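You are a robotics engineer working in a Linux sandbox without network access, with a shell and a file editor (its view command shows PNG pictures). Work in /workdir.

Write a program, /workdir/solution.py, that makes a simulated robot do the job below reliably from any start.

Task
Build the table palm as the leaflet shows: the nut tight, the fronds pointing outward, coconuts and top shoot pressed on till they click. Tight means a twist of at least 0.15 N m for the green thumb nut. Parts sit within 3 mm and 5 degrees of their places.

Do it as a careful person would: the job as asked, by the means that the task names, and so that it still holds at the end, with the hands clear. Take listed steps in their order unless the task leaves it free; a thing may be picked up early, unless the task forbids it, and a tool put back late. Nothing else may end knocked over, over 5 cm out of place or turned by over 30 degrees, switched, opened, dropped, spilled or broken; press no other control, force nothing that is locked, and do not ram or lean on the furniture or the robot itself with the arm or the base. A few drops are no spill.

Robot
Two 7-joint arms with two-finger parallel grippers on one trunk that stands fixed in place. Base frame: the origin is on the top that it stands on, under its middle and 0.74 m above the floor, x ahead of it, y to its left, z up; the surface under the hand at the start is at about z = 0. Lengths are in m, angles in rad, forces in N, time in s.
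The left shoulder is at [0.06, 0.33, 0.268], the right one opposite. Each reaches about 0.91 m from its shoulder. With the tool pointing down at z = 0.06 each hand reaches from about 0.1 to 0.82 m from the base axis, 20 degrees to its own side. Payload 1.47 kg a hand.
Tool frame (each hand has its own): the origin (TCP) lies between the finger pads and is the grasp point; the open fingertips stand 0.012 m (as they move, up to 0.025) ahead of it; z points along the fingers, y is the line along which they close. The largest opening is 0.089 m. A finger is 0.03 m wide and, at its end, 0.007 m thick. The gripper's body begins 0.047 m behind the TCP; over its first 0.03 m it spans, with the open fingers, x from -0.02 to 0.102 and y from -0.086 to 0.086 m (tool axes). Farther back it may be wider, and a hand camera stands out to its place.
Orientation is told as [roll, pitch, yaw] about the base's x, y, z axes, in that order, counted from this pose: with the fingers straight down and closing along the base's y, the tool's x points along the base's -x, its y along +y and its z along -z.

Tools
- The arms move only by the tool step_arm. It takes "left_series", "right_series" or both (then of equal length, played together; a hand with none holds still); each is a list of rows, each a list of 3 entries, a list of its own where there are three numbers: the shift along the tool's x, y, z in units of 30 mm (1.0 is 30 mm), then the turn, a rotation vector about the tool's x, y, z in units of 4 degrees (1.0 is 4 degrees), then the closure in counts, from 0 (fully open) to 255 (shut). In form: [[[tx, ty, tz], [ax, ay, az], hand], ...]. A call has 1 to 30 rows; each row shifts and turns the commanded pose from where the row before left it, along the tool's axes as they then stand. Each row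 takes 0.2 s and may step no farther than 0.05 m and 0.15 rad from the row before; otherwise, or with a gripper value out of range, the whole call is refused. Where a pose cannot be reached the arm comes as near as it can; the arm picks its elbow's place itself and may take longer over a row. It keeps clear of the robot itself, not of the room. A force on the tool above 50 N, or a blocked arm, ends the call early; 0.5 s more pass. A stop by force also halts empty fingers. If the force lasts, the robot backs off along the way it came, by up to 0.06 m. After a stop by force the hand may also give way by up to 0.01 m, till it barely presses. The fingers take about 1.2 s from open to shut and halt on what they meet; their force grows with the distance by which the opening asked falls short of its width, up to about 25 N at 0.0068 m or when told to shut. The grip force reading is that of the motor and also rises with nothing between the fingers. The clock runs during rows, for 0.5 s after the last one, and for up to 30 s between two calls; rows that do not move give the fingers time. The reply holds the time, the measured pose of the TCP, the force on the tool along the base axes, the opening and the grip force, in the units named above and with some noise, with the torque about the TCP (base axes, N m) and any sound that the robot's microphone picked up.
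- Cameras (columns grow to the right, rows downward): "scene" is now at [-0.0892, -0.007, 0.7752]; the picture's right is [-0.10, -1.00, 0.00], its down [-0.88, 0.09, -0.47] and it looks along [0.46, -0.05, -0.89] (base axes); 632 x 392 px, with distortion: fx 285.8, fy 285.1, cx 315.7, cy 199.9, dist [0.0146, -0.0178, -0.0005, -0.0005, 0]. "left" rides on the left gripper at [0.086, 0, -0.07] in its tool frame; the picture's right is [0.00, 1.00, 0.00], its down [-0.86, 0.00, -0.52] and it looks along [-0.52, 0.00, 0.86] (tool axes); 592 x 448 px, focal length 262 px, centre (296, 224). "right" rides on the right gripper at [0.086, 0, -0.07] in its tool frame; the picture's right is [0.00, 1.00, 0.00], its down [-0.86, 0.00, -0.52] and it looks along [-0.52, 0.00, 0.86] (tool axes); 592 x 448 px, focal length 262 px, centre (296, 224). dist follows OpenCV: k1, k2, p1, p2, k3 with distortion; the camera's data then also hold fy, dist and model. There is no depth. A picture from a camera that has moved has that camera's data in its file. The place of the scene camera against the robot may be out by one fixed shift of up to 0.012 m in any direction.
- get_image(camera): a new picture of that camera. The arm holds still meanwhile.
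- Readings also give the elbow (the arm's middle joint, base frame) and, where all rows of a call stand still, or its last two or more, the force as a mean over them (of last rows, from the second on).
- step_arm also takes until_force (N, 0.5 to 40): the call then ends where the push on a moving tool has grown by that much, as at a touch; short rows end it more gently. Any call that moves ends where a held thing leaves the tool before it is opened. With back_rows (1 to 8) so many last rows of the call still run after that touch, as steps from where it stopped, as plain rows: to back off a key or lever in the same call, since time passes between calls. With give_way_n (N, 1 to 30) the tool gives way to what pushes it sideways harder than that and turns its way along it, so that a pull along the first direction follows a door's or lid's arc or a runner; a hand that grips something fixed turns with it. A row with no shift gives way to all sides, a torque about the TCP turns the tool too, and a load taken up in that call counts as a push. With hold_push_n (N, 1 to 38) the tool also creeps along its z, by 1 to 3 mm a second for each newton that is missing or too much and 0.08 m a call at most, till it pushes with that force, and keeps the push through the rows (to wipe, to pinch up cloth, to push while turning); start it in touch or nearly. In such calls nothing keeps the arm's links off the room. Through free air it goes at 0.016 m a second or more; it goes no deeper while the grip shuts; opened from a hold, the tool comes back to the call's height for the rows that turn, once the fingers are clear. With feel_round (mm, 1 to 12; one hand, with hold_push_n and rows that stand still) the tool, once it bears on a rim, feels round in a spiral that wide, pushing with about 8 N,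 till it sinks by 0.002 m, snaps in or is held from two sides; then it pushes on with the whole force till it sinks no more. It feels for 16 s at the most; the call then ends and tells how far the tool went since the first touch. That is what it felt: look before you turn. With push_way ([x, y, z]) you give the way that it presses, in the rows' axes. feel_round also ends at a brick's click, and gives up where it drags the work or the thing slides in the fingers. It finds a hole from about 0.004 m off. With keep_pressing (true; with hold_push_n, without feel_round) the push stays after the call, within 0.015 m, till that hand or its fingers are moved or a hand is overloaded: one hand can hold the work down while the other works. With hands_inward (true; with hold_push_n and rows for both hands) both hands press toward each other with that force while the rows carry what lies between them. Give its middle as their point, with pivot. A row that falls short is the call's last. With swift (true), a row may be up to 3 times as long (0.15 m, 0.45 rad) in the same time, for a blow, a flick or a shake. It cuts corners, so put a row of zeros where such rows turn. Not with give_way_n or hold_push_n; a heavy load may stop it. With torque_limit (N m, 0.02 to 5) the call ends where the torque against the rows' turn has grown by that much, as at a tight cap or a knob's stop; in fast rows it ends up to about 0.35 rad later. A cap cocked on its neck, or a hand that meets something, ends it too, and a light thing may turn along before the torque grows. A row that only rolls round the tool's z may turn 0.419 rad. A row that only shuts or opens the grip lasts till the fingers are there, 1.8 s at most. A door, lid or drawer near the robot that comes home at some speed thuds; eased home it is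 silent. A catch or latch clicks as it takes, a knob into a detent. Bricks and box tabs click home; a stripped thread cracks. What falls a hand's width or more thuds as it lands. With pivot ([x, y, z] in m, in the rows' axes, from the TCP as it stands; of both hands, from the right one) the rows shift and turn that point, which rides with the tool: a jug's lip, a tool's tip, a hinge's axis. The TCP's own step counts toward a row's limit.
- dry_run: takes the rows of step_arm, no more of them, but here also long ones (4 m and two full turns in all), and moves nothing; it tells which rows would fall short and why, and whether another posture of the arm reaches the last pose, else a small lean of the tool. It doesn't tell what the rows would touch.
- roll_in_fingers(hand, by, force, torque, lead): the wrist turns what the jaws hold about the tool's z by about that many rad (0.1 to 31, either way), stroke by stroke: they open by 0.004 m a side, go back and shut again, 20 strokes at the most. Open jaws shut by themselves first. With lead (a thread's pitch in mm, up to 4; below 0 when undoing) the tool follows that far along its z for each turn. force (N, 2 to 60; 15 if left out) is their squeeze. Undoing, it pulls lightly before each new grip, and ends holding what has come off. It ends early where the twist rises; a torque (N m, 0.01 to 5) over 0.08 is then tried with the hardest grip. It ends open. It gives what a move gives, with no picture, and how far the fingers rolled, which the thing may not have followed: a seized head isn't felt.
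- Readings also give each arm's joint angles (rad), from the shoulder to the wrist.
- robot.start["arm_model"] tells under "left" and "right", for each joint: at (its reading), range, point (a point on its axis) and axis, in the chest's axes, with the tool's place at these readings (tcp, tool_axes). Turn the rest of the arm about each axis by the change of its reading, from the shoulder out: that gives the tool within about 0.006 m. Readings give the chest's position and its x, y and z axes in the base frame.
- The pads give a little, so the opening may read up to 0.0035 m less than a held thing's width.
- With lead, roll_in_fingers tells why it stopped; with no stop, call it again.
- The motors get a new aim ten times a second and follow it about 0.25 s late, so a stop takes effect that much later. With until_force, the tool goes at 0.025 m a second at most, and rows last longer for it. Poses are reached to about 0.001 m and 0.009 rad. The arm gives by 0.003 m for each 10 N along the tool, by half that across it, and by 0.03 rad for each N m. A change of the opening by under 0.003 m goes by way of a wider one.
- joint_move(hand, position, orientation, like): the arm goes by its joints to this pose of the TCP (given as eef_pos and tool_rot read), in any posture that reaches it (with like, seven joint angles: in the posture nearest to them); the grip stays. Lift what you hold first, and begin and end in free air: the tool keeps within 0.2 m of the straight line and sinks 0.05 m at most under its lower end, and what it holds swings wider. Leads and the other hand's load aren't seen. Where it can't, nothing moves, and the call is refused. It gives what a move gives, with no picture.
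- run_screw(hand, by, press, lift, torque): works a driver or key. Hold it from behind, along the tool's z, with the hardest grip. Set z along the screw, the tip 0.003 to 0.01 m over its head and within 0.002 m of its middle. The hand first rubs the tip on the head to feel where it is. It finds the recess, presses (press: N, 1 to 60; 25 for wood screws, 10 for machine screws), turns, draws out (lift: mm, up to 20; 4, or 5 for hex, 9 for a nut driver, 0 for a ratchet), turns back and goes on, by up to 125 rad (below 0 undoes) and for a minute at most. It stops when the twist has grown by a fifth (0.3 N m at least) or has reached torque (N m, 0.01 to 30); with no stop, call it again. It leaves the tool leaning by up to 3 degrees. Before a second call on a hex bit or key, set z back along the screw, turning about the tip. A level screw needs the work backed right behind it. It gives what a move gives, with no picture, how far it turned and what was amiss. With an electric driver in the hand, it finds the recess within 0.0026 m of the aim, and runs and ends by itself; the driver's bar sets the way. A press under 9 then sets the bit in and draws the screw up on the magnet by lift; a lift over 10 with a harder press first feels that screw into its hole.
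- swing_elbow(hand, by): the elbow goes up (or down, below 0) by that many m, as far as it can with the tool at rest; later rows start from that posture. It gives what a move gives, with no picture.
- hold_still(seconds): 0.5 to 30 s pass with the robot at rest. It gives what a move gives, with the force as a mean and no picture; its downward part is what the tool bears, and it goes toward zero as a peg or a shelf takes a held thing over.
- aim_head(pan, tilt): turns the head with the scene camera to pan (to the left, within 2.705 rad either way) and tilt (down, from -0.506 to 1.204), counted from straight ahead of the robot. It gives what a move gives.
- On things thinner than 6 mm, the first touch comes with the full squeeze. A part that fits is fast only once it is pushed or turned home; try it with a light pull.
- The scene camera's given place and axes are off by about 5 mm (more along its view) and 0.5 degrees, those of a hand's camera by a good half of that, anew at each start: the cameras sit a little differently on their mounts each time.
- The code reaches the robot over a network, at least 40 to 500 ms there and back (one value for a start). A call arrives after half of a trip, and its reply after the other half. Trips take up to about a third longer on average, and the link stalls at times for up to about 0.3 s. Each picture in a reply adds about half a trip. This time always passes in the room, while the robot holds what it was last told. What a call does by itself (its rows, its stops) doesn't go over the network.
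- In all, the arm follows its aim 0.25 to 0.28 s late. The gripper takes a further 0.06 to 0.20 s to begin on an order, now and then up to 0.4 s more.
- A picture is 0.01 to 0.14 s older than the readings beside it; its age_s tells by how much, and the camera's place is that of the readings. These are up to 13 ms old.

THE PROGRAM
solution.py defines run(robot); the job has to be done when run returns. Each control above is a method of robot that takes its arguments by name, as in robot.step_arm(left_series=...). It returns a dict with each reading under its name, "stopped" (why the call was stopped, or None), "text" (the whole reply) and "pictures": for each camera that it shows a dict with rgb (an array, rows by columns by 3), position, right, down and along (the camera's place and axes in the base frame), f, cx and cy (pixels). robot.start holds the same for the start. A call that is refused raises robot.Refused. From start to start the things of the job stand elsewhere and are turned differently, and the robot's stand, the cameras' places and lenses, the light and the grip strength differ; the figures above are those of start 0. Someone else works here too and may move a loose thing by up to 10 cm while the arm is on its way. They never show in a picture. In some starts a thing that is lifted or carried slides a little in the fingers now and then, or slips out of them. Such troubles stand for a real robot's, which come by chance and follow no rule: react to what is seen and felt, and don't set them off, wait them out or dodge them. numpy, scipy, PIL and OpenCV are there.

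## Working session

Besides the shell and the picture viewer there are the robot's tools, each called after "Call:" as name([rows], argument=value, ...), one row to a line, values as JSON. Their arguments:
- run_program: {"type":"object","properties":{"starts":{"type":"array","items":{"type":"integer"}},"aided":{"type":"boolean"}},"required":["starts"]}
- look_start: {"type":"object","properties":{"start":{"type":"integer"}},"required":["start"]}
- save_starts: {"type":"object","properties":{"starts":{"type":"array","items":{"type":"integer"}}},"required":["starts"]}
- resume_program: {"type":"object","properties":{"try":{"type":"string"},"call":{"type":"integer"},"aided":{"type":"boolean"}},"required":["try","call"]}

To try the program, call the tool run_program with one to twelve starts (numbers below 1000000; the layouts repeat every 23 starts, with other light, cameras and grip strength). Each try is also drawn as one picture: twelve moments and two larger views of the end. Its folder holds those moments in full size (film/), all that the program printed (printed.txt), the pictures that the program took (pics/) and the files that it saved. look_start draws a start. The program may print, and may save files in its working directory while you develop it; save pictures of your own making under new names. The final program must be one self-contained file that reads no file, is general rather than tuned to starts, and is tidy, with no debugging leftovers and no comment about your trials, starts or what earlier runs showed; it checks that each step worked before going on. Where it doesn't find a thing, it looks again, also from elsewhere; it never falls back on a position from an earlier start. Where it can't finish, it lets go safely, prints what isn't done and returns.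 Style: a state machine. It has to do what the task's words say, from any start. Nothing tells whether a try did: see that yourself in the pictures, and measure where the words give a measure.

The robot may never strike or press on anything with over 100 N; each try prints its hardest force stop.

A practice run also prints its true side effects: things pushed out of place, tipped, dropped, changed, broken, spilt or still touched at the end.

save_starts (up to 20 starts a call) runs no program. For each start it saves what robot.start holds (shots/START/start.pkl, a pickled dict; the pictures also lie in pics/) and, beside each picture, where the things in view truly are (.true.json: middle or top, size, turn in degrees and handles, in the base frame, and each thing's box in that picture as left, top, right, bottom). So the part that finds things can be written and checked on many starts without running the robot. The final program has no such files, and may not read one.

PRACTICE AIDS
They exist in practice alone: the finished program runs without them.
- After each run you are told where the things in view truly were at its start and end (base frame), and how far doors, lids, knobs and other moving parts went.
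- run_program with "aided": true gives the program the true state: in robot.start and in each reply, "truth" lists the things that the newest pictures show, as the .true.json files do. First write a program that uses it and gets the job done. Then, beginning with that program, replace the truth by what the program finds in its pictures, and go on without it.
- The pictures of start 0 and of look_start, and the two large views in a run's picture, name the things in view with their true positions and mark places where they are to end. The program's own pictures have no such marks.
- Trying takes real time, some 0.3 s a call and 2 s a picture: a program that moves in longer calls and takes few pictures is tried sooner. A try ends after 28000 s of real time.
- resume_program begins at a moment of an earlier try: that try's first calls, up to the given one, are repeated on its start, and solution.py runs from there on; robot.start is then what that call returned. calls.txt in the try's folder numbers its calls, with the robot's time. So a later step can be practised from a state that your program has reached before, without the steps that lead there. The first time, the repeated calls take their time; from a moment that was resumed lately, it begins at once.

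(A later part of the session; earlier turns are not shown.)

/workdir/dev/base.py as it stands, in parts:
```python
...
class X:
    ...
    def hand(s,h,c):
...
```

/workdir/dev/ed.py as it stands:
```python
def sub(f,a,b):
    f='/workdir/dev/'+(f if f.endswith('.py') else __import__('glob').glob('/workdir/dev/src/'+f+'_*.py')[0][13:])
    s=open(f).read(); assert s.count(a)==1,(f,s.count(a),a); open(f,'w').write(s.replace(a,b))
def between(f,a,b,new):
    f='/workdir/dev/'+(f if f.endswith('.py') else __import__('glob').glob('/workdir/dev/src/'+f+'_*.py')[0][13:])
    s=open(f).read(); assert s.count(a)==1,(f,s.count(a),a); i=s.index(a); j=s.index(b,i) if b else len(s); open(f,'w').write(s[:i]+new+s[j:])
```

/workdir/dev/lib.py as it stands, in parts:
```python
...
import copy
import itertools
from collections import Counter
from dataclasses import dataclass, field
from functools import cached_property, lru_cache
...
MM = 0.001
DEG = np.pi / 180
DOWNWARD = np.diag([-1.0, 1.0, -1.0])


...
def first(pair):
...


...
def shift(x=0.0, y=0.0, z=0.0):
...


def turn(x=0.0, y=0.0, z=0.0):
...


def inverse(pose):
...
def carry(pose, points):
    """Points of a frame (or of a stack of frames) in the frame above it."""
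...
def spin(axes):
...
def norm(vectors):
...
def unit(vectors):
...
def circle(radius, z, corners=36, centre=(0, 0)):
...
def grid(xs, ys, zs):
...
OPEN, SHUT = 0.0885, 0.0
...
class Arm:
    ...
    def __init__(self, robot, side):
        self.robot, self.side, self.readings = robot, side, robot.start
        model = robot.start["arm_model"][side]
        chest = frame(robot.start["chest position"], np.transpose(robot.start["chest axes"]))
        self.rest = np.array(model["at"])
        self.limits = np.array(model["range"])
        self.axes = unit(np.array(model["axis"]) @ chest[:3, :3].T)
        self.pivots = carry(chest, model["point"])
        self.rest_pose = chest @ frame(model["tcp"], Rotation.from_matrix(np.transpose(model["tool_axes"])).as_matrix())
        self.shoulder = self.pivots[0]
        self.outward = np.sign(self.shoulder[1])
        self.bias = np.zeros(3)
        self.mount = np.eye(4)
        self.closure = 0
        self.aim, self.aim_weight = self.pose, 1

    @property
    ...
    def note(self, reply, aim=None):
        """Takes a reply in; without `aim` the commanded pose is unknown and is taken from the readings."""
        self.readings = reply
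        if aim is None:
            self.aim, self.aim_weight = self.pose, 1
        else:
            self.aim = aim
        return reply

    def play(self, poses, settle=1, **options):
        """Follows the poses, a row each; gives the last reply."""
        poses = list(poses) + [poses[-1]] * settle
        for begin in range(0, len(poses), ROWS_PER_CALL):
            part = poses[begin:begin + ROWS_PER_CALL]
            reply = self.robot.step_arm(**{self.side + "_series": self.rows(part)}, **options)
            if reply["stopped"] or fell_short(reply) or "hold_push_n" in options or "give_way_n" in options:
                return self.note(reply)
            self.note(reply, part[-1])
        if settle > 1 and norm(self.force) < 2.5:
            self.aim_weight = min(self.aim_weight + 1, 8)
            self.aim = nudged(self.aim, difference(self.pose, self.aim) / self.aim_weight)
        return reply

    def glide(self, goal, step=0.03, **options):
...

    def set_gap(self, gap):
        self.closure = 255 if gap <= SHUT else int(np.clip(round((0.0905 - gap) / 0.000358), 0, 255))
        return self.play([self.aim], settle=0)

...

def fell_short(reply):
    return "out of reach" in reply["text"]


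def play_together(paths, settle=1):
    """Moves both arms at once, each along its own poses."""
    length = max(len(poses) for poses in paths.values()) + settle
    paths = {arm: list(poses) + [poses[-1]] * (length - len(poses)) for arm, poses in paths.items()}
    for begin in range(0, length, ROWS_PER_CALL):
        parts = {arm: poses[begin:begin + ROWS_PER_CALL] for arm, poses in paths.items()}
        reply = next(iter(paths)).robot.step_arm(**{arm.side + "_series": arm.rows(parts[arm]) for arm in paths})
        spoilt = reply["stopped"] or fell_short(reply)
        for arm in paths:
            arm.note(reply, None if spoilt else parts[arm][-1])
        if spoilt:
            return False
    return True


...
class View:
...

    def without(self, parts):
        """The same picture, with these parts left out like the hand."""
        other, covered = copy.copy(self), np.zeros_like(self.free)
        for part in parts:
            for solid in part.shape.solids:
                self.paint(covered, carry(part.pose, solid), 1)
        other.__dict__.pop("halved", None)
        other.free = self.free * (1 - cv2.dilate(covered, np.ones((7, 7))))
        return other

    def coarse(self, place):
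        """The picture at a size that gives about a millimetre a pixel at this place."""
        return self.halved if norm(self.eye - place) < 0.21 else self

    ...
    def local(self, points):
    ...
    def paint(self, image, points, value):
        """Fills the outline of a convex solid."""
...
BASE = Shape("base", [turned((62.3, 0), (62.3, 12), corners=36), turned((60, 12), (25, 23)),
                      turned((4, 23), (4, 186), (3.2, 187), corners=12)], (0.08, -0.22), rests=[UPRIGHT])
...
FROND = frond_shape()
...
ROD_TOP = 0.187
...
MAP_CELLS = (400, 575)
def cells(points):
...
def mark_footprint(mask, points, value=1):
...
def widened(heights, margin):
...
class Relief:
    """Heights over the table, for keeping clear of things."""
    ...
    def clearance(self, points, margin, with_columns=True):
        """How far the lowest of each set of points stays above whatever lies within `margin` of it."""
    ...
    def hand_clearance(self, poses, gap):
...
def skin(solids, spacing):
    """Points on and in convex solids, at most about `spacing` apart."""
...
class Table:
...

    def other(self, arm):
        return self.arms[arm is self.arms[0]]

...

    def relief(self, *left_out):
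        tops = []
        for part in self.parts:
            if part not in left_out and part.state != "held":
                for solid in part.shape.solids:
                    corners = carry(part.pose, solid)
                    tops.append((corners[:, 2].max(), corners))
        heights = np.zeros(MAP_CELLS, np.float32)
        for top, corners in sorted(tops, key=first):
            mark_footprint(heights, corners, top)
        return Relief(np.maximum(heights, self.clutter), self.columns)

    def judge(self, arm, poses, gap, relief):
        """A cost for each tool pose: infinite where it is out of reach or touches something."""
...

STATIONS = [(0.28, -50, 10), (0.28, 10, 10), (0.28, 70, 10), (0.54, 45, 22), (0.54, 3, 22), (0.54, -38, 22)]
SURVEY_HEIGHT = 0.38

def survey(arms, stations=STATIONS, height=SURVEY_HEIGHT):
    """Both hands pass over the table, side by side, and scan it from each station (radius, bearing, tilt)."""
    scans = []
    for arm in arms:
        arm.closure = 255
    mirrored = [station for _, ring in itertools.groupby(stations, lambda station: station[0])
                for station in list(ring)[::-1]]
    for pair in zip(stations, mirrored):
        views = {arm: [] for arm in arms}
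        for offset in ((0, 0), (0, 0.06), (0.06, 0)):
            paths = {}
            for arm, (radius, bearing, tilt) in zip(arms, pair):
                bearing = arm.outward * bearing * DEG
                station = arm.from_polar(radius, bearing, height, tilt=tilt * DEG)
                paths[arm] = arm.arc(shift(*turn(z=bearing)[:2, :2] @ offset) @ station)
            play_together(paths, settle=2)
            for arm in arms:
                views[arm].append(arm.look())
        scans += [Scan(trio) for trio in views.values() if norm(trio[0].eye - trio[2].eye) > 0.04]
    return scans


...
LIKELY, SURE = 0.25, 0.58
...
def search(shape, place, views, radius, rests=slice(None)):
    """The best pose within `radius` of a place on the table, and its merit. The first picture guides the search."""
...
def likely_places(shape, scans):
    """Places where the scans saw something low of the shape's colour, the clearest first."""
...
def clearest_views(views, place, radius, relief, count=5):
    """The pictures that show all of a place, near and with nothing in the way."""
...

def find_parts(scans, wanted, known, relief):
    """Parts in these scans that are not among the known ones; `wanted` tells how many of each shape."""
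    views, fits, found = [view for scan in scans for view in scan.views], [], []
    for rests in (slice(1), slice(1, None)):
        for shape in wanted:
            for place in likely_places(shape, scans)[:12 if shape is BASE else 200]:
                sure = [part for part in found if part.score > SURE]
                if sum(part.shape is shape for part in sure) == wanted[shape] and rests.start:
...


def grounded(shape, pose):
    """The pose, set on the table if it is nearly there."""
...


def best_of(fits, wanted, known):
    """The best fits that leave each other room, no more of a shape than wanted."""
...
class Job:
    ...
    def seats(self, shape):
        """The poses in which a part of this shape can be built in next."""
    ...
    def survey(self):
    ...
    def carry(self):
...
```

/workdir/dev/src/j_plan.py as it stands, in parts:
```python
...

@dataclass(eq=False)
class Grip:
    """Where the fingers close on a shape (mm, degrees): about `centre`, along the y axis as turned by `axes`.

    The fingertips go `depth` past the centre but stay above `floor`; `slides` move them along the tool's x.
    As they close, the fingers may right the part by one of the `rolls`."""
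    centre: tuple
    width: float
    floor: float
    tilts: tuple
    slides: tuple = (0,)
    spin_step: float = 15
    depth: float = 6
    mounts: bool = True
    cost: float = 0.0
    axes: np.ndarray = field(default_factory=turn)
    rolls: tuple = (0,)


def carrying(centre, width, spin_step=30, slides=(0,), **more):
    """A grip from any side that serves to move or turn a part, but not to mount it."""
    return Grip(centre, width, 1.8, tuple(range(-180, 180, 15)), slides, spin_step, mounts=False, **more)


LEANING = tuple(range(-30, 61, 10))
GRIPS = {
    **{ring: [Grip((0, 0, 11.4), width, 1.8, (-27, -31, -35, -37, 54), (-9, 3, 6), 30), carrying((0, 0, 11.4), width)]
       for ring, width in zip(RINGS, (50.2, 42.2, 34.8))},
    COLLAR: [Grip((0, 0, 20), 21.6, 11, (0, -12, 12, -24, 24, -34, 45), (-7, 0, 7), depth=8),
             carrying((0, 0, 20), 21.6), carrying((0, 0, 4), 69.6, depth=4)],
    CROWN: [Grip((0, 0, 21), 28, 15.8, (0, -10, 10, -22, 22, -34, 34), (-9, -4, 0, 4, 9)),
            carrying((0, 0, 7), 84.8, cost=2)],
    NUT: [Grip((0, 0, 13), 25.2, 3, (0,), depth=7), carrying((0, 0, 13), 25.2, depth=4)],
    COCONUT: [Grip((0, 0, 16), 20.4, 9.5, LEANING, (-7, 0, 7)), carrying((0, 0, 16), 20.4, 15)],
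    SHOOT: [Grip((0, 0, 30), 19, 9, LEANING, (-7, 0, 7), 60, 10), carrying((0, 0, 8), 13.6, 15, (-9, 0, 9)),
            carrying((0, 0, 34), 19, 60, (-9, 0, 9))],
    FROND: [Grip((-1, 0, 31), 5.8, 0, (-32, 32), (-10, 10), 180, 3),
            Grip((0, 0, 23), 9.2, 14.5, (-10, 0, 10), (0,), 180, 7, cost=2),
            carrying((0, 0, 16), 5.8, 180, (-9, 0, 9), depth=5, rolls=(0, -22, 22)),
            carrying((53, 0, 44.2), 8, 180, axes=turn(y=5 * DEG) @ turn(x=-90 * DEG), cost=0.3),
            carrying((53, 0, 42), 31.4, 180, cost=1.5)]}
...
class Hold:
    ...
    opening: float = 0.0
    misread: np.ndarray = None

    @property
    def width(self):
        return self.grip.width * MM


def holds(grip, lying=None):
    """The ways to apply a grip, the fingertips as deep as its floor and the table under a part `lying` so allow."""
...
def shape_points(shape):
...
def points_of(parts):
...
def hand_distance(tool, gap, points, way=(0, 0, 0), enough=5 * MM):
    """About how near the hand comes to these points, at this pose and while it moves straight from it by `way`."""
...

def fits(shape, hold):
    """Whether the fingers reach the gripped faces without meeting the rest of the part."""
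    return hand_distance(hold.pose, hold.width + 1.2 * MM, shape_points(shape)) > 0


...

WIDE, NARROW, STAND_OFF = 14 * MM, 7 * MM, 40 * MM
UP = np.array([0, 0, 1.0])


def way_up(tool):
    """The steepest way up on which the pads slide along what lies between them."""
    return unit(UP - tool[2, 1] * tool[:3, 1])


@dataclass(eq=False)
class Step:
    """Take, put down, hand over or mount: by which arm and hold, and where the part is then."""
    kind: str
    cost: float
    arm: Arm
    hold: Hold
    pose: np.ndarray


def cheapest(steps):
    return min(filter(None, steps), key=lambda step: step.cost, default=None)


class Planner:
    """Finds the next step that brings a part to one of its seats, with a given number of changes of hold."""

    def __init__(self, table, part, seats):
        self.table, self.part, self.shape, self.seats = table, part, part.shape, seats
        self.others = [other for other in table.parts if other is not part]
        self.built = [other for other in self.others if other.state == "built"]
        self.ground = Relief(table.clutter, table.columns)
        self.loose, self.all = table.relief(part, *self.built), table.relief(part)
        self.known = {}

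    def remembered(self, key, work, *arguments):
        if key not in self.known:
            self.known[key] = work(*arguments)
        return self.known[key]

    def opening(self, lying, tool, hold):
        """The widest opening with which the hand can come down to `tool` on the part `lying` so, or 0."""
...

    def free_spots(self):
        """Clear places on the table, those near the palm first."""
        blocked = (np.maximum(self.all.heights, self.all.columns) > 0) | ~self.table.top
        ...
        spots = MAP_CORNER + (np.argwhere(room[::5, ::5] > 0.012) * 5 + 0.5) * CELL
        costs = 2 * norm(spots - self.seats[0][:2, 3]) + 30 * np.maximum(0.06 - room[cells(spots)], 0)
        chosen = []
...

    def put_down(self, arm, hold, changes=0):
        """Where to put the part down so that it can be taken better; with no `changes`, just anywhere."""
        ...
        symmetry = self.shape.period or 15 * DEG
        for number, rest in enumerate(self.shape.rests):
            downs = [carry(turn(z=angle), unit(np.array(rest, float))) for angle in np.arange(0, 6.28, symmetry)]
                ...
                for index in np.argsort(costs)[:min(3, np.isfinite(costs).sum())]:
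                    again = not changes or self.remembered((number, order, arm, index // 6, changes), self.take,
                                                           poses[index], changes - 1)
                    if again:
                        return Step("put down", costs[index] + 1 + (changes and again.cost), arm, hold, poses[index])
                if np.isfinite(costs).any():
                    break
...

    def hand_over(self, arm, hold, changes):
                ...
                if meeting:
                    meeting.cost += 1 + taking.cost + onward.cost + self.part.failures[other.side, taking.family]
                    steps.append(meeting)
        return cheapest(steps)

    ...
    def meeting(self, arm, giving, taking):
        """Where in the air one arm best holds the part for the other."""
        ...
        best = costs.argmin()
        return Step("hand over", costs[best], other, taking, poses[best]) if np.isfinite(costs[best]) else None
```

```bash
cd /workdir/dev; python3 - <<'E'
from ed import *
# --- geometry / arm
sub('a','import itertools\nfrom collections import Counter\n','import itertools\nimport re\n')
sub('a','DOWNWARD = np.diag([-1.0, 1.0, -1.0])\n','UP = np.array([0, 0, 1.0])\nDOWNWARD = np.diag([-1.0, 1.0, -1.0])\n')
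sub('b','''        self.closure = 0
        self.aim, self.aim_weight = self.pose, 1
''','''        self.closure, self.heard = 0, []
        self.aim, self.aim_weight = self.pose, 1
''')
sub('b','''        self.readings = reply
        if aim is None:''','''        self.readings = reply
        self.heard += re.findall(r"\\w+", " ".join(re.findall(r"heard:(.*)", reply["text"])))
        if aim is None:''')
sub('b','''    def set_gap(self, gap):''','''    def close_in(self, goal, force=5):
        """Goes straight to goal, the last bit from where the tool is measured to be. False if it meets something."""
        way = self.aim[:3, 3] - goal[:3, 3]
        for pose in (shift(*unit(way) * min(norm(way), 4 * MM)) @ goal, goal):
            reply = self.glide(pose, 5 * MM, settle=2, until_force=force)
            if spoilt(reply):
                return False
            self.aim = self.pose
        return True

    def move_by(self, way, step=0.01, **options):
        return self.glide(shift(*way) @ self.aim, step, **options)

    def set_gap(self, gap):''')
sub('b','''if reply["stopped"] or fell_short(reply) or "hold_push_n"''','''if spoilt(reply) or "hold_push_n"''')
sub('b','''def fell_short(reply):
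    return "out of reach" in reply["text"]
''','''def spoilt(reply):
    """Whether a move was stopped or fell short."""
    return bool(reply["stopped"]) or "out of reach" in reply["text"]
''')
sub('b','''        spoilt = reply["stopped"] or fell_short(reply)
        for arm in paths:
            arm.note(reply, None if spoilt else parts[arm][-1])
        if spoilt:
''','''        for arm in paths:
            arm.note(reply, None if spoilt(reply) else parts[arm][-1])
        if spoilt(reply):
''')
between('c','    def without(self','    def coarse','''    def without(self, solids):
        """The same picture, with these solids left out like the hand."""
        other, covered = copy.copy(self), np.zeros_like(self.free)
        for solid in solids:
            if self.local(solid)[:, 2].min() > 0.01:
                self.paint(covered, solid, 1)
        other.__dict__.pop("halved", None)
        other.free = self.free * (1 - cv2.dilate(covered, np.ones((7, 7))))
        return other

''')
# --- table
between('h','@dataclass(eq=False)\nclass Part:','    def other(self','''@dataclass(eq=False)
class Part:
    """Its state is "loose", "held", "built" or, if it has turned out to be something else, "stranger"."""
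    shape: Shape
    pose: np.ndarray
    state: str = "loose"
    score: float = 0.0
    confirmed: bool = False
    failures: list = field(default_factory=list)

    @property
    def middle(self):
        return carry(self.pose, self.shape.middle)

    @property
    def solids(self):
        return [carry(self.pose, solid) for solid in self.shape.solids]

    @property
    def footprint(self):
        mask = np.zeros(MAP_CELLS, np.uint8)
        for solid in self.solids:
            mark_footprint(mask, solid)
        return mask > 0


TRUNK_PLATE = grid((-0.12, 0.076), (-0.03, 0.03), (0.075, 0.115))


class Table:
    """All that is known of the things on the table, and how the arms get about among them."""

    def __init__(self, arms):
        self.arms, self.parts = arms, []
        self.clutter = np.zeros(MAP_CELLS, np.float32)
        self.top = np.zeros(MAP_CELLS, bool)
        self.feet = np.zeros(MAP_CELLS, np.float32)
        for arm in arms:
            self.feet[footprint(circle(0.064, 0, centre=arm.shoulder))] = 0.015
            self.feet[footprint(circle(0.05, 0, centre=arm.shoulder))] = 0.33
        self.feet[footprint(circle(0.052, 0))] = 0.075
        self.feet[footprint(grid((-0.1, 0.02), (-0.02, 0.02), (0,)))] = 0.8
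        self.columns = np.maximum(self.feet, footprint(TRUNK_PLATE) * np.float32(TRUNK_PLATE[:, 2].max()))

''')
sub('h','''    def relief(self, *left_out):
        tops = []
        for part in self.parts:
            if part not in left_out and part.state != "held":
                for solid in part.shape.solids:
                    corners = carry(part.pose, solid)
                    tops.append((corners[:, 2].max(), corners))
''','''    def admit(self, part):
        """Adds a part that may so far have been mapped as clutter."""
        self.parts.append(part)
        self.clutter[(widened(np.uint8(part.footprint), 0.012) > 0) & (self.clutter < 0.061)] = 0

    def relief(self, *left_out):
        tops = [(solid[:, 2].max(), solid) for part in self.parts if part not in left_out and part.state != "held"
                for solid in part.solids]
''')
sub('g','''            for solid in part.shape.solids:
                corners = carry(part.pose, solid)
                if self''','''            for corners in part.solids:
                if self''')
between('h','STATIONS = [','def survey','''SURVEYS = [[(0.28, -50, 10), (0.28, 10, 10), (0.28, 70, 10), (0.54, 45, 22), (0.54, 3, 22), (0.54, -38, 22)],
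           [(0.25, -25, 0), (0.25, 40, 0), (0.25, 105, 0), (0.58, 75, 32), (0.58, 25, 32), (0.58, -18, 32)],
           [(0.4, -45, 20), (0.4, 25, 20), (0.4, 95, 20), (0.66, 55, 42), (0.66, 12, 42), (0.66, -30, 42)]]
SURVEY_HEIGHT = 0.38


''')
sub('h','def survey(arms, stations=STATIONS, height=SURVEY_HEIGHT):','def survey(arms, stations):')
sub('h','bearing, height, tilt=tilt * DEG)','bearing, SURVEY_HEIGHT, tilt=tilt * DEG)')
# --- find
between('i','def find_parts','def grounded','''def hemmed_in(part, relief):
    """How much of the table round a part is covered: what looks like a part on or in another thing is none."""
    own = np.uint8(part.footprint)
    round_it = widened(own, 0.02) > widened(own, 0.008)
    return np.mean(np.maximum(relief.heights, relief.columns)[round_it] > 0.009)


def find_parts(scans, wanted, known, relief):
    """Parts in these scans that are not among the known ones (`wanted`: how many of each shape), and runners-up."""
    views, fits, found = [view for scan in scans for view in scan.views], [], []
    for rests in (slice(1), slice(1, None)):
        for shape in wanted:
            for place in likely_places(shape, scans)[:12 if shape is BASE else 200]:
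                sure = [part for part in found if part.score > SURE]
                if sum(part.shape is shape for part in sure) == wanted[shape] and rests.start:
                    break
                if any(norm(part.middle[:2] - place) < part.shape.radius and part.footprint[cells(place)]
                       for part in known + sure):
                    continue
                clearest = clearest_views(views, place, min(shape.radius, 0.065), relief)
                radius = {BASE: 0.012, FROND: 0.026}.get(shape, 0.01 + 0.55 * shape.radius)
                score, pose = search(shape, place, clearest, radius, rests) if clearest else (0, None)
                if score > LIKELY:
                    fits.append(Part(shape, grounded(shape, pose), score=score))
                    fits[-1].score -= 0.3 * max(hemmed_in(fits[-1], relief) - 0.15, 0)
                    found = best_of(fits, wanted, known)
    find_parts.fits = fits  #D
    return found, best_of(fits, dict.fromkeys(wanted, 2), known + found)


''')
# --- planner
between('j','WIDE, NARROW, STAND_OFF =','    def free_spots','''WIDE, NARROW, STAND_OFF = 14 * MM, 7 * MM, 40 * MM


def way_up(tool):
    """The steepest way up on which the pads slide along what lies between them."""
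    return unit(UP - tool[2, 1] * tool[:3, 1])


@dataclass(eq=False)
class Step:
    """Take, put down, hand over or mount: by which arm and hold, where the part is then, and what follows."""
    kind: str
    cost: float
    arm: Arm
    hold: Hold
    pose: np.ndarray
    then: "Step" = None
    way_out: np.ndarray = None

    @property
    def tool(self):
        return self.pose @ self.hold.pose

    @property
    def seat(self):
        return self.then.seat if self.then else self.pose

    def followed_by(self, step):
        self.then, self.cost = step, self.cost + step.cost
        return self

    def likeness(self, other):
        same_turn = norm(spin(self.tool @ inverse(other.tool))) < 30 * DEG
        return ((self.arm is other.arm) * (0.4 + 1.5 * same_turn) + 0.4 * (self.hold.grip is other.hold.grip)
                + 0.8 * (self.hold.family == other.hold.family))


def cheapest(steps):
    return min(filter(None, steps), key=lambda step: step.cost, default=None)


def first_found(steps):
    return next(filter(None, steps), None)


class Planner:
    """Finds the next step that brings a part to one of its seats, with a given number of changes of hold."""

    def __init__(self, table, part, seats):
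        self.table, self.part, self.shape, self.seats = table, part, part.shape, seats
        self.others = [other for other in table.parts if other is not part]
        self.built = [other for other in self.others if other.state == "built"]
        self.ground = Relief(table.clutter, table.feet)
        self.loose, self.all = table.relief(part, *self.built), table.relief(part)
        self.known = {}

    def remembered(self, key, work, *arguments):
        if key not in self.known:
            self.known[key] = work(*arguments)
        return self.known[key]

    def burdened(self, step):
        """The step, made dearer by its likeness to those that have failed."""
        step.cost += sum(step.likeness(failed) for failed in self.part.failures)
        return step

    def surroundings(self, pose):
        points = np.vstack([points_of(self.others), skin([TRUNK_PLATE], 0.005)])
        return points[norm(points[:, :2] - pose[:2, 3]) < 0.3]

    def clear_way(self, step, lying):
        """Finds the opening and the way by which the hand gets to the part `lying` so, and out with it."""
        tool, hold, own = step.tool, step.hold, carry(lying, shape_points(self.shape))
        near = self.remembered(lying.tobytes(), self.surroundings, lying)
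        gaps = [min(hold.width + play, OPEN) for play in (WIDE, NARROW)]
        ways = STAND_OFF * way_up(tool), -0.05 * tool[:3, 2], -0.11 * tool[:3, 2]
        for (narrow, gap), (number, way) in itertools.product(enumerate(gaps), enumerate(ways)):
            passed = np.array([shift(*share * way) @ tool for share in np.linspace(0, 1, 5)])
            if (self.ground.hand_clearance(passed, gap).min() > 0
                    and (own[:, 2].min() > 0.04 or self.all.clearance(own + way, 0) > 0)
                    and self.all.hand_clearance(passed[-1:], gap)[0] > 0
                    and hand_distance(tool, gap, own, way) > 1 * MM and hand_distance(tool, gap, near, way) > 1.2 * MM
                    and np.isfinite(self.table.judge(step.arm, passed[-1:], gap, self.all)[0])):
                hold.opening, step.way_out, step.cost = gap, way, step.cost + 0.8 * narrow + 0.5 * number
                return True
        return False

    def takes(self, lying, mounting_only=False):
        """Yields the ways to take the part `lying` so: the best of each family and arm, best first."""
        options = []
        for grip in GRIPS[self.shape]:
            for roll in grip.rolls if grip.mounts or not mounting_only else ():
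                centre = shift(*np.multiply(grip.centre, MM))
                pose = lying @ centre @ turn(x=roll * DEG) @ inverse(centre)
                applied = [hold for hold in holds(grip, pose) if fits(self.shape, hold)]
                for arm in self.table.arms if applied else ():
                    tools = pose @ np.array([hold.pose for hold in applied])
                    costs = self.table.judge(arm, tools, applied[0].width + NARROW, self.ground) + 0.1 * abs(roll)
                    options += [self.burdened(Step("take", cost + hold.cost, arm, copy.copy(hold), pose))
                                for cost, hold in zip(costs, applied) if np.isfinite(cost)]
        served = set()
        for step in sorted(options, key=lambda option: option.cost):
            if (step.arm, step.hold.family) not in served and self.clear_way(step, lying):
                served.add((step.arm, step.hold.family))
                yield step

    def take(self, pose, changes):
        best, successes = None, 0
        for step in self.takes(pose, not changes):
            if best and (step.cost > best.cost + 1 or successes > (2 if changes else 12)):
                break
            onward = self.remembered((step.arm, step.hold.family, changes), self.onward, step.arm, step.hold, changes)
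            if onward:
                best, successes = cheapest([best, step.followed_by(onward)]), successes + 1
        return best

    def onward(self, arm, hold, changes):
        if not changes:
            return self.mount(arm, hold) if hold.grip.mounts else None
        return cheapest([self.put_down(arm, hold, changes), self.hand_over(arm, hold, changes)])

    def mount(self, arm, hold):
        tools = self.seats @ hold.pose
        above = shift(z=ROD_TOP + 0.02 - min(self.seats[0][2, 3], 0.17))
        costs = self.table.judge(arm, tools, hold.width + NARROW, self.loose)
        costs = (costs + self.table.judge(arm, above @ tools, hold.width, self.loose)) / 2 + 1.5 * (1 + tools[:, 2, 2])
        if self.shape is FROND:
            leaves = carry(self.seats, FROND.middle)
            costs += sum(3 * np.maximum(1 - norm(leaves[:, :2] - other.middle[:2]) / 0.16, 0)
                         for other in self.others if other.state == "loose")
        points = self.remembered("built", points_of, self.built)
        for index in np.argsort(costs)[:np.isfinite(costs).sum()]:
            room = hand_distance(tools[index], hold.width, points, 0.03 * UP)
            if room > 0:
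                room = min(room, hand_distance(tools[index], hold.width + NARROW, points, 0.03 * UP))
            if room > (1.4 * MM if hold.misread is None else 0):
                return Step("mount", costs[index] + 0.4 * max(4 - room / MM, 0), arm, hold, self.seats[index])
        return None

''')
sub('j','''"""Clear places on the table, those near the palm first."""''','''"""Clear places on the table, near the palm but not under its fronds."""''')
sub('j','''costs = 2 * norm(spots - self.seats[0][:2, 3]) + 30 * np.maximum(0.06 - room[cells(spots)], 0)''',
'''distances = norm(spots - self.built[0].pose[:2, 3])
        costs = np.abs(distances - 0.27) * np.where(distances < 0.27, 8, 2) + 30 * np.maximum(0.06 - room[cells(spots)], 0)''')
sub('j','''                    again = not changes or self.remembered((number, order, arm, index // 6, changes), self.take,
                                                           poses[index], changes - 1)
                    if again:
                        return Step("put down", costs[index] + 1 + (changes and again.cost), arm, hold, poses[index])
''','''                    step = Step("put down", costs[index] + 1, arm, hold, poses[index])
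                    if not changes:
                        return step
                    again = self.remembered((step.pose.tobytes(), changes), self.take, step.pose, changes - 1)
                    if again:
                        return step.followed_by(again)
''')
sub('j','for number, rest in enumerate(self.shape.rests):','for rest in self.shape.rests:')
sub('j','''                    meeting.cost += 1 + taking.cost + onward.cost + self.part.failures[other.side, taking.family]
                    steps.append(meeting)''','''                    steps.append(self.burdened(meeting.followed_by(onward)))''')
sub('j','''        return Step("hand over", costs[best], other, taking, poses[best]) if np.isfinite(costs[best]) else None''',
'''        if np.isinf(costs[best]):
            return None
        return Step("hand over", costs[best] + 2 + taking.cost, other, taking, poses[best])''')
sub('j','''    misread: np.ndarray = None
''','''    misread: np.ndarray = None
    merit: float = 0.0
    failures: int = 0
''')
sub('j','''def fits(shape, hold):
    """Whether the fingers reach the gripped faces without meeting the rest of the part."""
    return hand_distance(hold.pose, hold.width + 1.2 * MM, shape_points(shape)) > 0
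''','''def fits(shape, hold, known={}):
    """Whether the fingers reach the gripped faces without meeting the rest of the part."""
    key = shape, hold.family, round(hold.depth, 4)
    if key not in known:
        known[key] = hand_distance(hold.pose, hold.width + 1.2 * MM, shape_points(shape)) > 0
    return known[key]
''')
E
grep -n "def holds" -A26 src/j_plan.py | head -5
```

```text
66:def holds(grip, lying=None):
67-    """The ways to apply a grip, the fingertips as deep as its floor and the table under a part `lying` so allow."""
68-    found, width = [], grip.width * MM
69-    corners = grid((-0.0155, 0.0155), (-width / 2 - 0.007, width / 2 + 0.007), (0,))
70-    origin = shift(*np.multiply(grip.centre, MM)) @ grip.axes
```

```bash
cd /workdir/dev; ls; wc -l src/*.py; cat mk.sh; cat src/a_geometry.py src/b_arm.py
```

```text
base.py
beads.npy
corr.txt
corr0r.npy
corr0r2.npy
cv0.py
dbg.py
e1.py
e10.py
e2.py
e3.py
e4.py
e5.py
e6.py
e7.py
e8.py
e9.py
ecommon.py
ed.py
edge0.py
exp.py
lay
lib.py
mk.sh
mont.py
rec.py
resume.txt
show.py
src
src_v1
t1.py
t10.py
t11.py
t12.py
t13.py
t14.py
t15.py
t16.py
t17.py
t18.py
t19.py
t2.py
t20.py
t21.py
t22.py
t23.py
t24.py
t25.py
t26.py
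t27.py
t28.py
t29.py
t3.py
t30.py
t31.py
t32.py
t33.py
t34.py
t35.py
t4.py
t5.py
t6.py
t7.py
t8.py
t9.py
  118 src/a_geometry.py
  197 src/b_arm.py
  185 src/c_view.py
   72 src/d_hand.py
  199 src/e_fit.py
   62 src/f_parts.py
  145 src/g_terrain.py
  186 src/h_table.py
  143 src/i_find.py
  357 src/j_plan.py
  249 src/m_job.py
 1913 total
#!/bin/bash
# mk.sh: lib.py only; mk.sh dev [extra.py]: solution.py with the development aids; mk.sh final: the clean solution.py
cd /workdir/dev
cat src/*.py rec.py > lib.py
if [ "$1" = dev ]; then cat lib.py ${@:2} > ../solution.py; python3 -m py_compile ../solution.py; fi
if [ "$1" = final ]; then cat src/*.py | grep -v '#D$' > ../solution.py; python3 -m py_compile ../solution.py; fi
"""Builds the table palm: rings, collar, coconuts, crown, nut, fronds and top shoot."""
import copy
import itertools
import re
from dataclasses import dataclass, field
from functools import cached_property, lru_cache

import cv2
import numpy as np
from scipy import ndimage
from scipy.spatial import ConvexHull
from scipy.spatial.transform import Rotation

MM = 0.001
DEG = np.pi / 180
UP = np.array([0, 0, 1.0])
DOWNWARD = np.diag([-1.0, 1.0, -1.0])


class Setback(Exception):
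    """A step did not work out; the state machine decides how to go on."""


# ---------------------------------------------------------------- geometry

def first(pair):
    return pair[0]


def frame(position=(0, 0, 0), axes=np.eye(3)):
    pose = np.eye(4)
    pose[:3, :3], pose[:3, 3] = axes, position
    return pose


def shift(x=0.0, y=0.0, z=0.0):
    return frame((x, y, z))


def turn(x=0.0, y=0.0, z=0.0):
    return frame(axes=Rotation.from_rotvec((x, y, z)).as_matrix())


def inverse(pose):
    return np.linalg.inv(pose)


def carry(pose, points):
    """Points of a frame (or of a stack of frames) in the frame above it."""
    moved = np.asarray(points, float) @ np.swapaxes(pose[..., :3, :3], -1, -2)
    return moved + (pose[..., None, :3, 3] if np.ndim(points) > 1 else pose[..., :3, 3])


def spin(axes):
    return Rotation.from_matrix(axes[..., :3, :3]).as_rotvec()


def difference(pose, origin):
    """Shift and turn, along the base's axes, that lead from origin to pose."""
    return np.r_[pose[:3, 3] - origin[:3, 3], spin(pose[:3, :3] @ origin[:3, :3].T)]


def nudged(pose, change):
    return frame(pose[:3, 3] + change[:3], turn(*change[3:])[:3, :3] @ pose[:3, :3])


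def norm(vectors):
    return np.linalg.norm(vectors, axis=-1)


def unit(vectors):
    return vectors / np.maximum(norm(vectors), 1e-12)[..., None]


def wrap(angle, period=2 * np.pi):
    return (angle + period / 2) % period - period / 2


def heading(vector):
    return np.arctan2(vector[..., 1], vector[..., 0])


def angle_between(a, b):
    return np.arccos(np.clip(np.sum(unit(np.asarray(a, float)) * unit(np.asarray(b, float)), axis=-1), -1, 1))


def tool_pose(position, yaw, tilt=0.0, roll=0.0):
    """Fingers down, the camera on the side `yaw`; a positive tilt raises the camera."""
    return shift(*position) @ turn(z=yaw + np.pi) @ turn(x=roll, y=tilt) @ frame(axes=DOWNWARD)


def tool_angles(pose):
    """The yaw, tilt and roll that tool_pose takes."""
    axes = pose[..., :3, :3] @ DOWNWARD
    yaw = np.arctan2(axes[..., 1, 0] - axes[..., 0, 1], axes[..., 0, 0] + axes[..., 1, 1])
    lean = spin(Rotation.from_rotvec(np.multiply.outer(-yaw, (0, 0, 1.0))).as_matrix() @ axes)
    return wrap(yaw - np.pi), lean[..., 1], lean[..., 0]


def straight(start, goal, step=0.03, swing=0.1):
    """Poses on the straight way from start to goal, the start left out."""
    change = difference(goal, start)
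    count = int(max(1, np.ceil(norm(change[:3]) / step - 1e-6), np.ceil(norm(change[3:]) / swing - 1e-6)))
    return [nudged(start, change * k / count) for k in range(1, count + 1)]


def circle(radius, z, corners=36, centre=(0, 0)):
    angles = np.arange(corners) * 2 * np.pi / corners
    return np.c_[centre[0] + radius * np.cos(angles), centre[1] + radius * np.sin(angles), np.full(corners, z)]


def lathe(*profile, corners=36):
    return np.vstack([circle(radius, z, corners) for radius, z in profile])


def grid(xs, ys, zs):
    return np.array(list(itertools.product(xs, ys, zs)), float)


# ---------------------------------------------------------------- arms

OPEN, SHUT = 0.0885, 0.0
ROWS_PER_CALL = 30


def fingertip(gap):
    """How far the fingertips stand ahead of the TCP at this opening."""
    return np.interp(gap, [0, .008, .019, .037, .054, .072, .0885],
                     [.0238, .0243, .0244, .0236, .0214, .0175, .0113])


class Arm:
    """One arm: its kinematics, the pose it was last told, and its moves."""

    def __init__(self, robot, side):
        self.robot, self.side, self.readings = robot, side, robot.start
        model = robot.start["arm_model"][side]
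        chest = frame(robot.start["chest position"], np.transpose(robot.start["chest axes"]))
        self.rest = np.array(model["at"])
        self.limits = np.array(model["range"])
        self.axes = unit(np.array(model["axis"]) @ chest[:3, :3].T)
        self.pivots = carry(chest, model["point"])
        self.rest_pose = chest @ frame(model["tcp"], Rotation.from_matrix(np.transpose(model["tool_axes"])).as_matrix())
        self.shoulder = self.pivots[0]
        self.outward = np.sign(self.shoulder[1])
        self.bias = np.zeros(3)
        self.mount = np.eye(4)
        self.closure, self.heard = 0, []
        self.aim, self.aim_weight = self.pose, 1

    @property
    def pose(self):
        axes = Rotation.from_euler("xyz", self.readings[self.side + "_tool_rot"]).as_matrix()
        return frame(self.bias + self.readings[self.side + "_eef_pos"], axes @ DOWNWARD)

    @property
    def joints(self):
        return np.array(self.readings[self.side + "_joint angles"])

    @property
    def gap(self):
        return self.readings[self.side + "_finger_gap"]

    @property
    def force(self):
        return np.array(self.readings[self.side + "_ft_force"])

    def chain(self, joints):
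        """Tool poses, joint axes and joint pivots for a stack of postures."""
        link = np.tile(np.eye(4), (len(joints), 1, 1))
        axes, pivots = [], []
        for axis, pivot, angles in zip(self.axes, self.pivots, (joints - self.rest).T):
            axes.append(link[:, :3, :3] @ axis)
            pivots.append(carry(link, pivot))
            hinge = np.tile(np.eye(4), (len(joints), 1, 1))
            hinge[:, :3, :3] = Rotation.from_rotvec(np.outer(angles, axis)).as_matrix()
            hinge[:, :3, 3] = pivot - hinge[:, :3, :3] @ pivot
            link = link @ hinge
        return link @ self.rest_pose, np.stack(axes, 1), np.stack(pivots, 1)

    def postures(self, poses):
        """Joint angles for a stack of tool poses, and each one's room to the arm's limits (below 0: out of reach)."""
        wrists = poses[:, :3, 3] - 0.15 * poses[:, :3, 2] - self.shoulder
        bearing = heading(wrists)
        twist = wrap(tool_angles(poses)[0] - bearing)
        lean = np.arcsin(np.clip(np.sum(poses[:, :2, 2] * unit(wrists[:, :2]), axis=1), -1, 1))
        zero = np.zeros(len(poses))
        lift = np.interp(norm(wrists[:, :2]), [0.2, 0.45, 0.72], [-0.5, 0.2, 0.9])
        bend = np.interp(norm(wrists[:, :2]), [0.2, 0.45, 0.72], [2.9, 2.2, 1.0])
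        joints = np.c_[-self.outward * bearing, lift, zero, bend, zero, np.pi - lift - bend - lean,
                       self.outward * twist]
        free = [0, 1, 3, 4, 5, 6]
        for _ in range(14):
            reached, axes, pivots = self.chain(joints)
            error = np.c_[poses[:, :3, 3] - reached[:, :3, 3],
                          0.3 * spin(poses[:, :3, :3] @ np.swapaxes(reached[:, :3, :3], 1, 2))]
            levers = np.concatenate([np.cross(axes, reached[:, None, :3, 3] - pivots), 0.3 * axes], 2)[:, free]
            normal = levers @ np.swapaxes(levers, 1, 2) + 1e-4 * np.eye(6)
            step = np.linalg.solve(normal, levers @ error[..., None])[..., 0]
            joints[:, free] += step / np.maximum(1, np.abs(step).max(1) / 0.5)[:, None]
        room = np.minimum(joints - self.limits[:, 0], self.limits[:, 1] - joints)
        room[:, 3] = np.minimum(room[:, 3], joints[:, 3] - 0.45)
        room[:, 6] -= 0.1
        return joints, np.where(norm(error) < 1 * MM, room.min(1), -1.0)

    def polar(self, pose, wound=None):
        """Radius, bearing and height about the shoulder, the hand's twist against that bearing, tilt and roll."""
        offset = pose[:3, 3] - self.shoulder
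        yaw, tilt, roll = tool_angles(pose)
        twist = yaw - heading(offset)
        near = 0.0 if wound is None else self.outward * wound
        return np.array([norm(offset[:2]), heading(offset), pose[2, 3], near + wrap(twist - near), tilt, roll])

    def from_polar(self, radius, bearing, height, twist=0.0, tilt=0.0, roll=0.0):
        x, y = self.shoulder[:2] + radius * np.array([np.cos(bearing), np.sin(bearing)])
        return tool_pose((x, y, height), bearing + twist, tilt, roll)

    def sweep(self, stations):
        """Poses that lead round the shoulder from one polar station through the others."""
        poses = []
        for start, end in zip(stations, stations[1:]):
            change = end - start
            length = norm(np.array([change[0], change[1] * max(start[0], end[0]), change[2]]))
            turning = max(abs(change[1] + change[3]), abs(change[3]), abs(change[1])) + norm(change[4:])
            count = int(max(1, np.ceil(length / 0.034), np.ceil(turning / 0.135)))
            poses += [self.from_polar(*(start + change * k / count)) for k in range(1, count + 1)]
        return poses

    def arc(self, goal):
        """Poses that lead to goal without winding the wrist past its ends."""
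        return self.sweep([self.polar(self.aim, self.joints[6]), self.polar(goal)])

    def rows(self, poses, start=None):
        rows, before = [], self.aim if start is None else start
        for pose in poses:
            step = inverse(before) @ pose
            rows.append([(step[:3, 3] / 0.03).tolist(), (spin(step) / (4 * DEG)).tolist(), self.closure])
            before = pose
        return rows

    def reaches(self, poses):
        """Whether the robot itself says that it can follow these poses."""
        stride = int(np.ceil(len(poses) / ROWS_PER_CALL))
        reply = self.robot.dry_run(**{self.side + "_series": self.rows(poses[::-1][::stride][::-1])})
        return not reply.get(self.side + " hand would fall short")

    def note(self, reply, aim=None):
        """Takes a reply in; without `aim` the commanded pose is unknown and is taken from the readings."""
        self.readings = reply
        self.heard += re.findall(r"\w+", " ".join(re.findall(r"heard:(.*)", reply["text"])))
        if aim is None:
            self.aim, self.aim_weight = self.pose, 1
        else:
            self.aim = aim
        return reply

    def play(self, poses, settle=1, **options):
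        """Follows the poses, a row each; gives the last reply."""
        poses = list(poses) + [poses[-1]] * settle
        for begin in range(0, len(poses), ROWS_PER_CALL):
            part = poses[begin:begin + ROWS_PER_CALL]
            reply = self.robot.step_arm(**{self.side + "_series": self.rows(part)}, **options)
            if spoilt(reply) or "hold_push_n" in options or "give_way_n" in options:
                return self.note(reply)
            self.note(reply, part[-1])
        if settle > 1 and norm(self.force) < 2.5:
            self.aim_weight = min(self.aim_weight + 1, 8)
            self.aim = nudged(self.aim, difference(self.pose, self.aim) / self.aim_weight)
        return reply

    def glide(self, goal, step=0.03, **options):
        return self.play(straight(self.aim, goal, step), **options)

    def close_in(self, goal, force=5):
        """Goes straight to goal, the last bit from where the tool is measured to be. False if it meets something."""
        way = self.aim[:3, 3] - goal[:3, 3]
        for pose in (shift(*unit(way) * min(norm(way), 4 * MM)) @ goal, goal):
            reply = self.glide(pose, 5 * MM, settle=2, until_force=force)
            if spoilt(reply):
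                return False
            self.aim = self.pose
        return True

    def move_by(self, way, step=0.01, **options):
        return self.glide(shift(*way) @ self.aim, step, **options)

    def set_gap(self, gap):
        self.closure = 255 if gap <= SHUT else int(np.clip(round((0.0905 - gap) / 0.000358), 0, 255))
        return self.play([self.aim], settle=0)

    def look(self):
        view = View(self.robot.get_image(camera=self.side)["pictures"][self.side], self)
        correction = 0.6 * np.clip(view.tool[:3, 3] - self.pose[:3, 3], -1.5 * MM, 1.5 * MM)
        self.bias, self.aim = self.bias + correction, shift(*correction) @ self.aim
        return view


def spoilt(reply):
    """Whether a move was stopped or fell short."""
    return bool(reply["stopped"]) or "out of reach" in reply["text"]


def play_together(paths, settle=1):
    """Moves both arms at once, each along its own poses."""
    length = max(len(poses) for poses in paths.values()) + settle
    paths = {arm: list(poses) + [poses[-1]] * (length - len(poses)) for arm, poses in paths.items()}
    for begin in range(0, length, ROWS_PER_CALL):
        parts = {arm: poses[begin:begin + ROWS_PER_CALL] for arm, poses in paths.items()}
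        reply = next(iter(paths)).robot.step_arm(**{arm.side + "_series": arm.rows(parts[arm]) for arm in paths})
        for arm in paths:
            arm.note(reply, None if spoilt(reply) else parts[arm][-1])
        if spoilt(reply):
            return False
    return True
```

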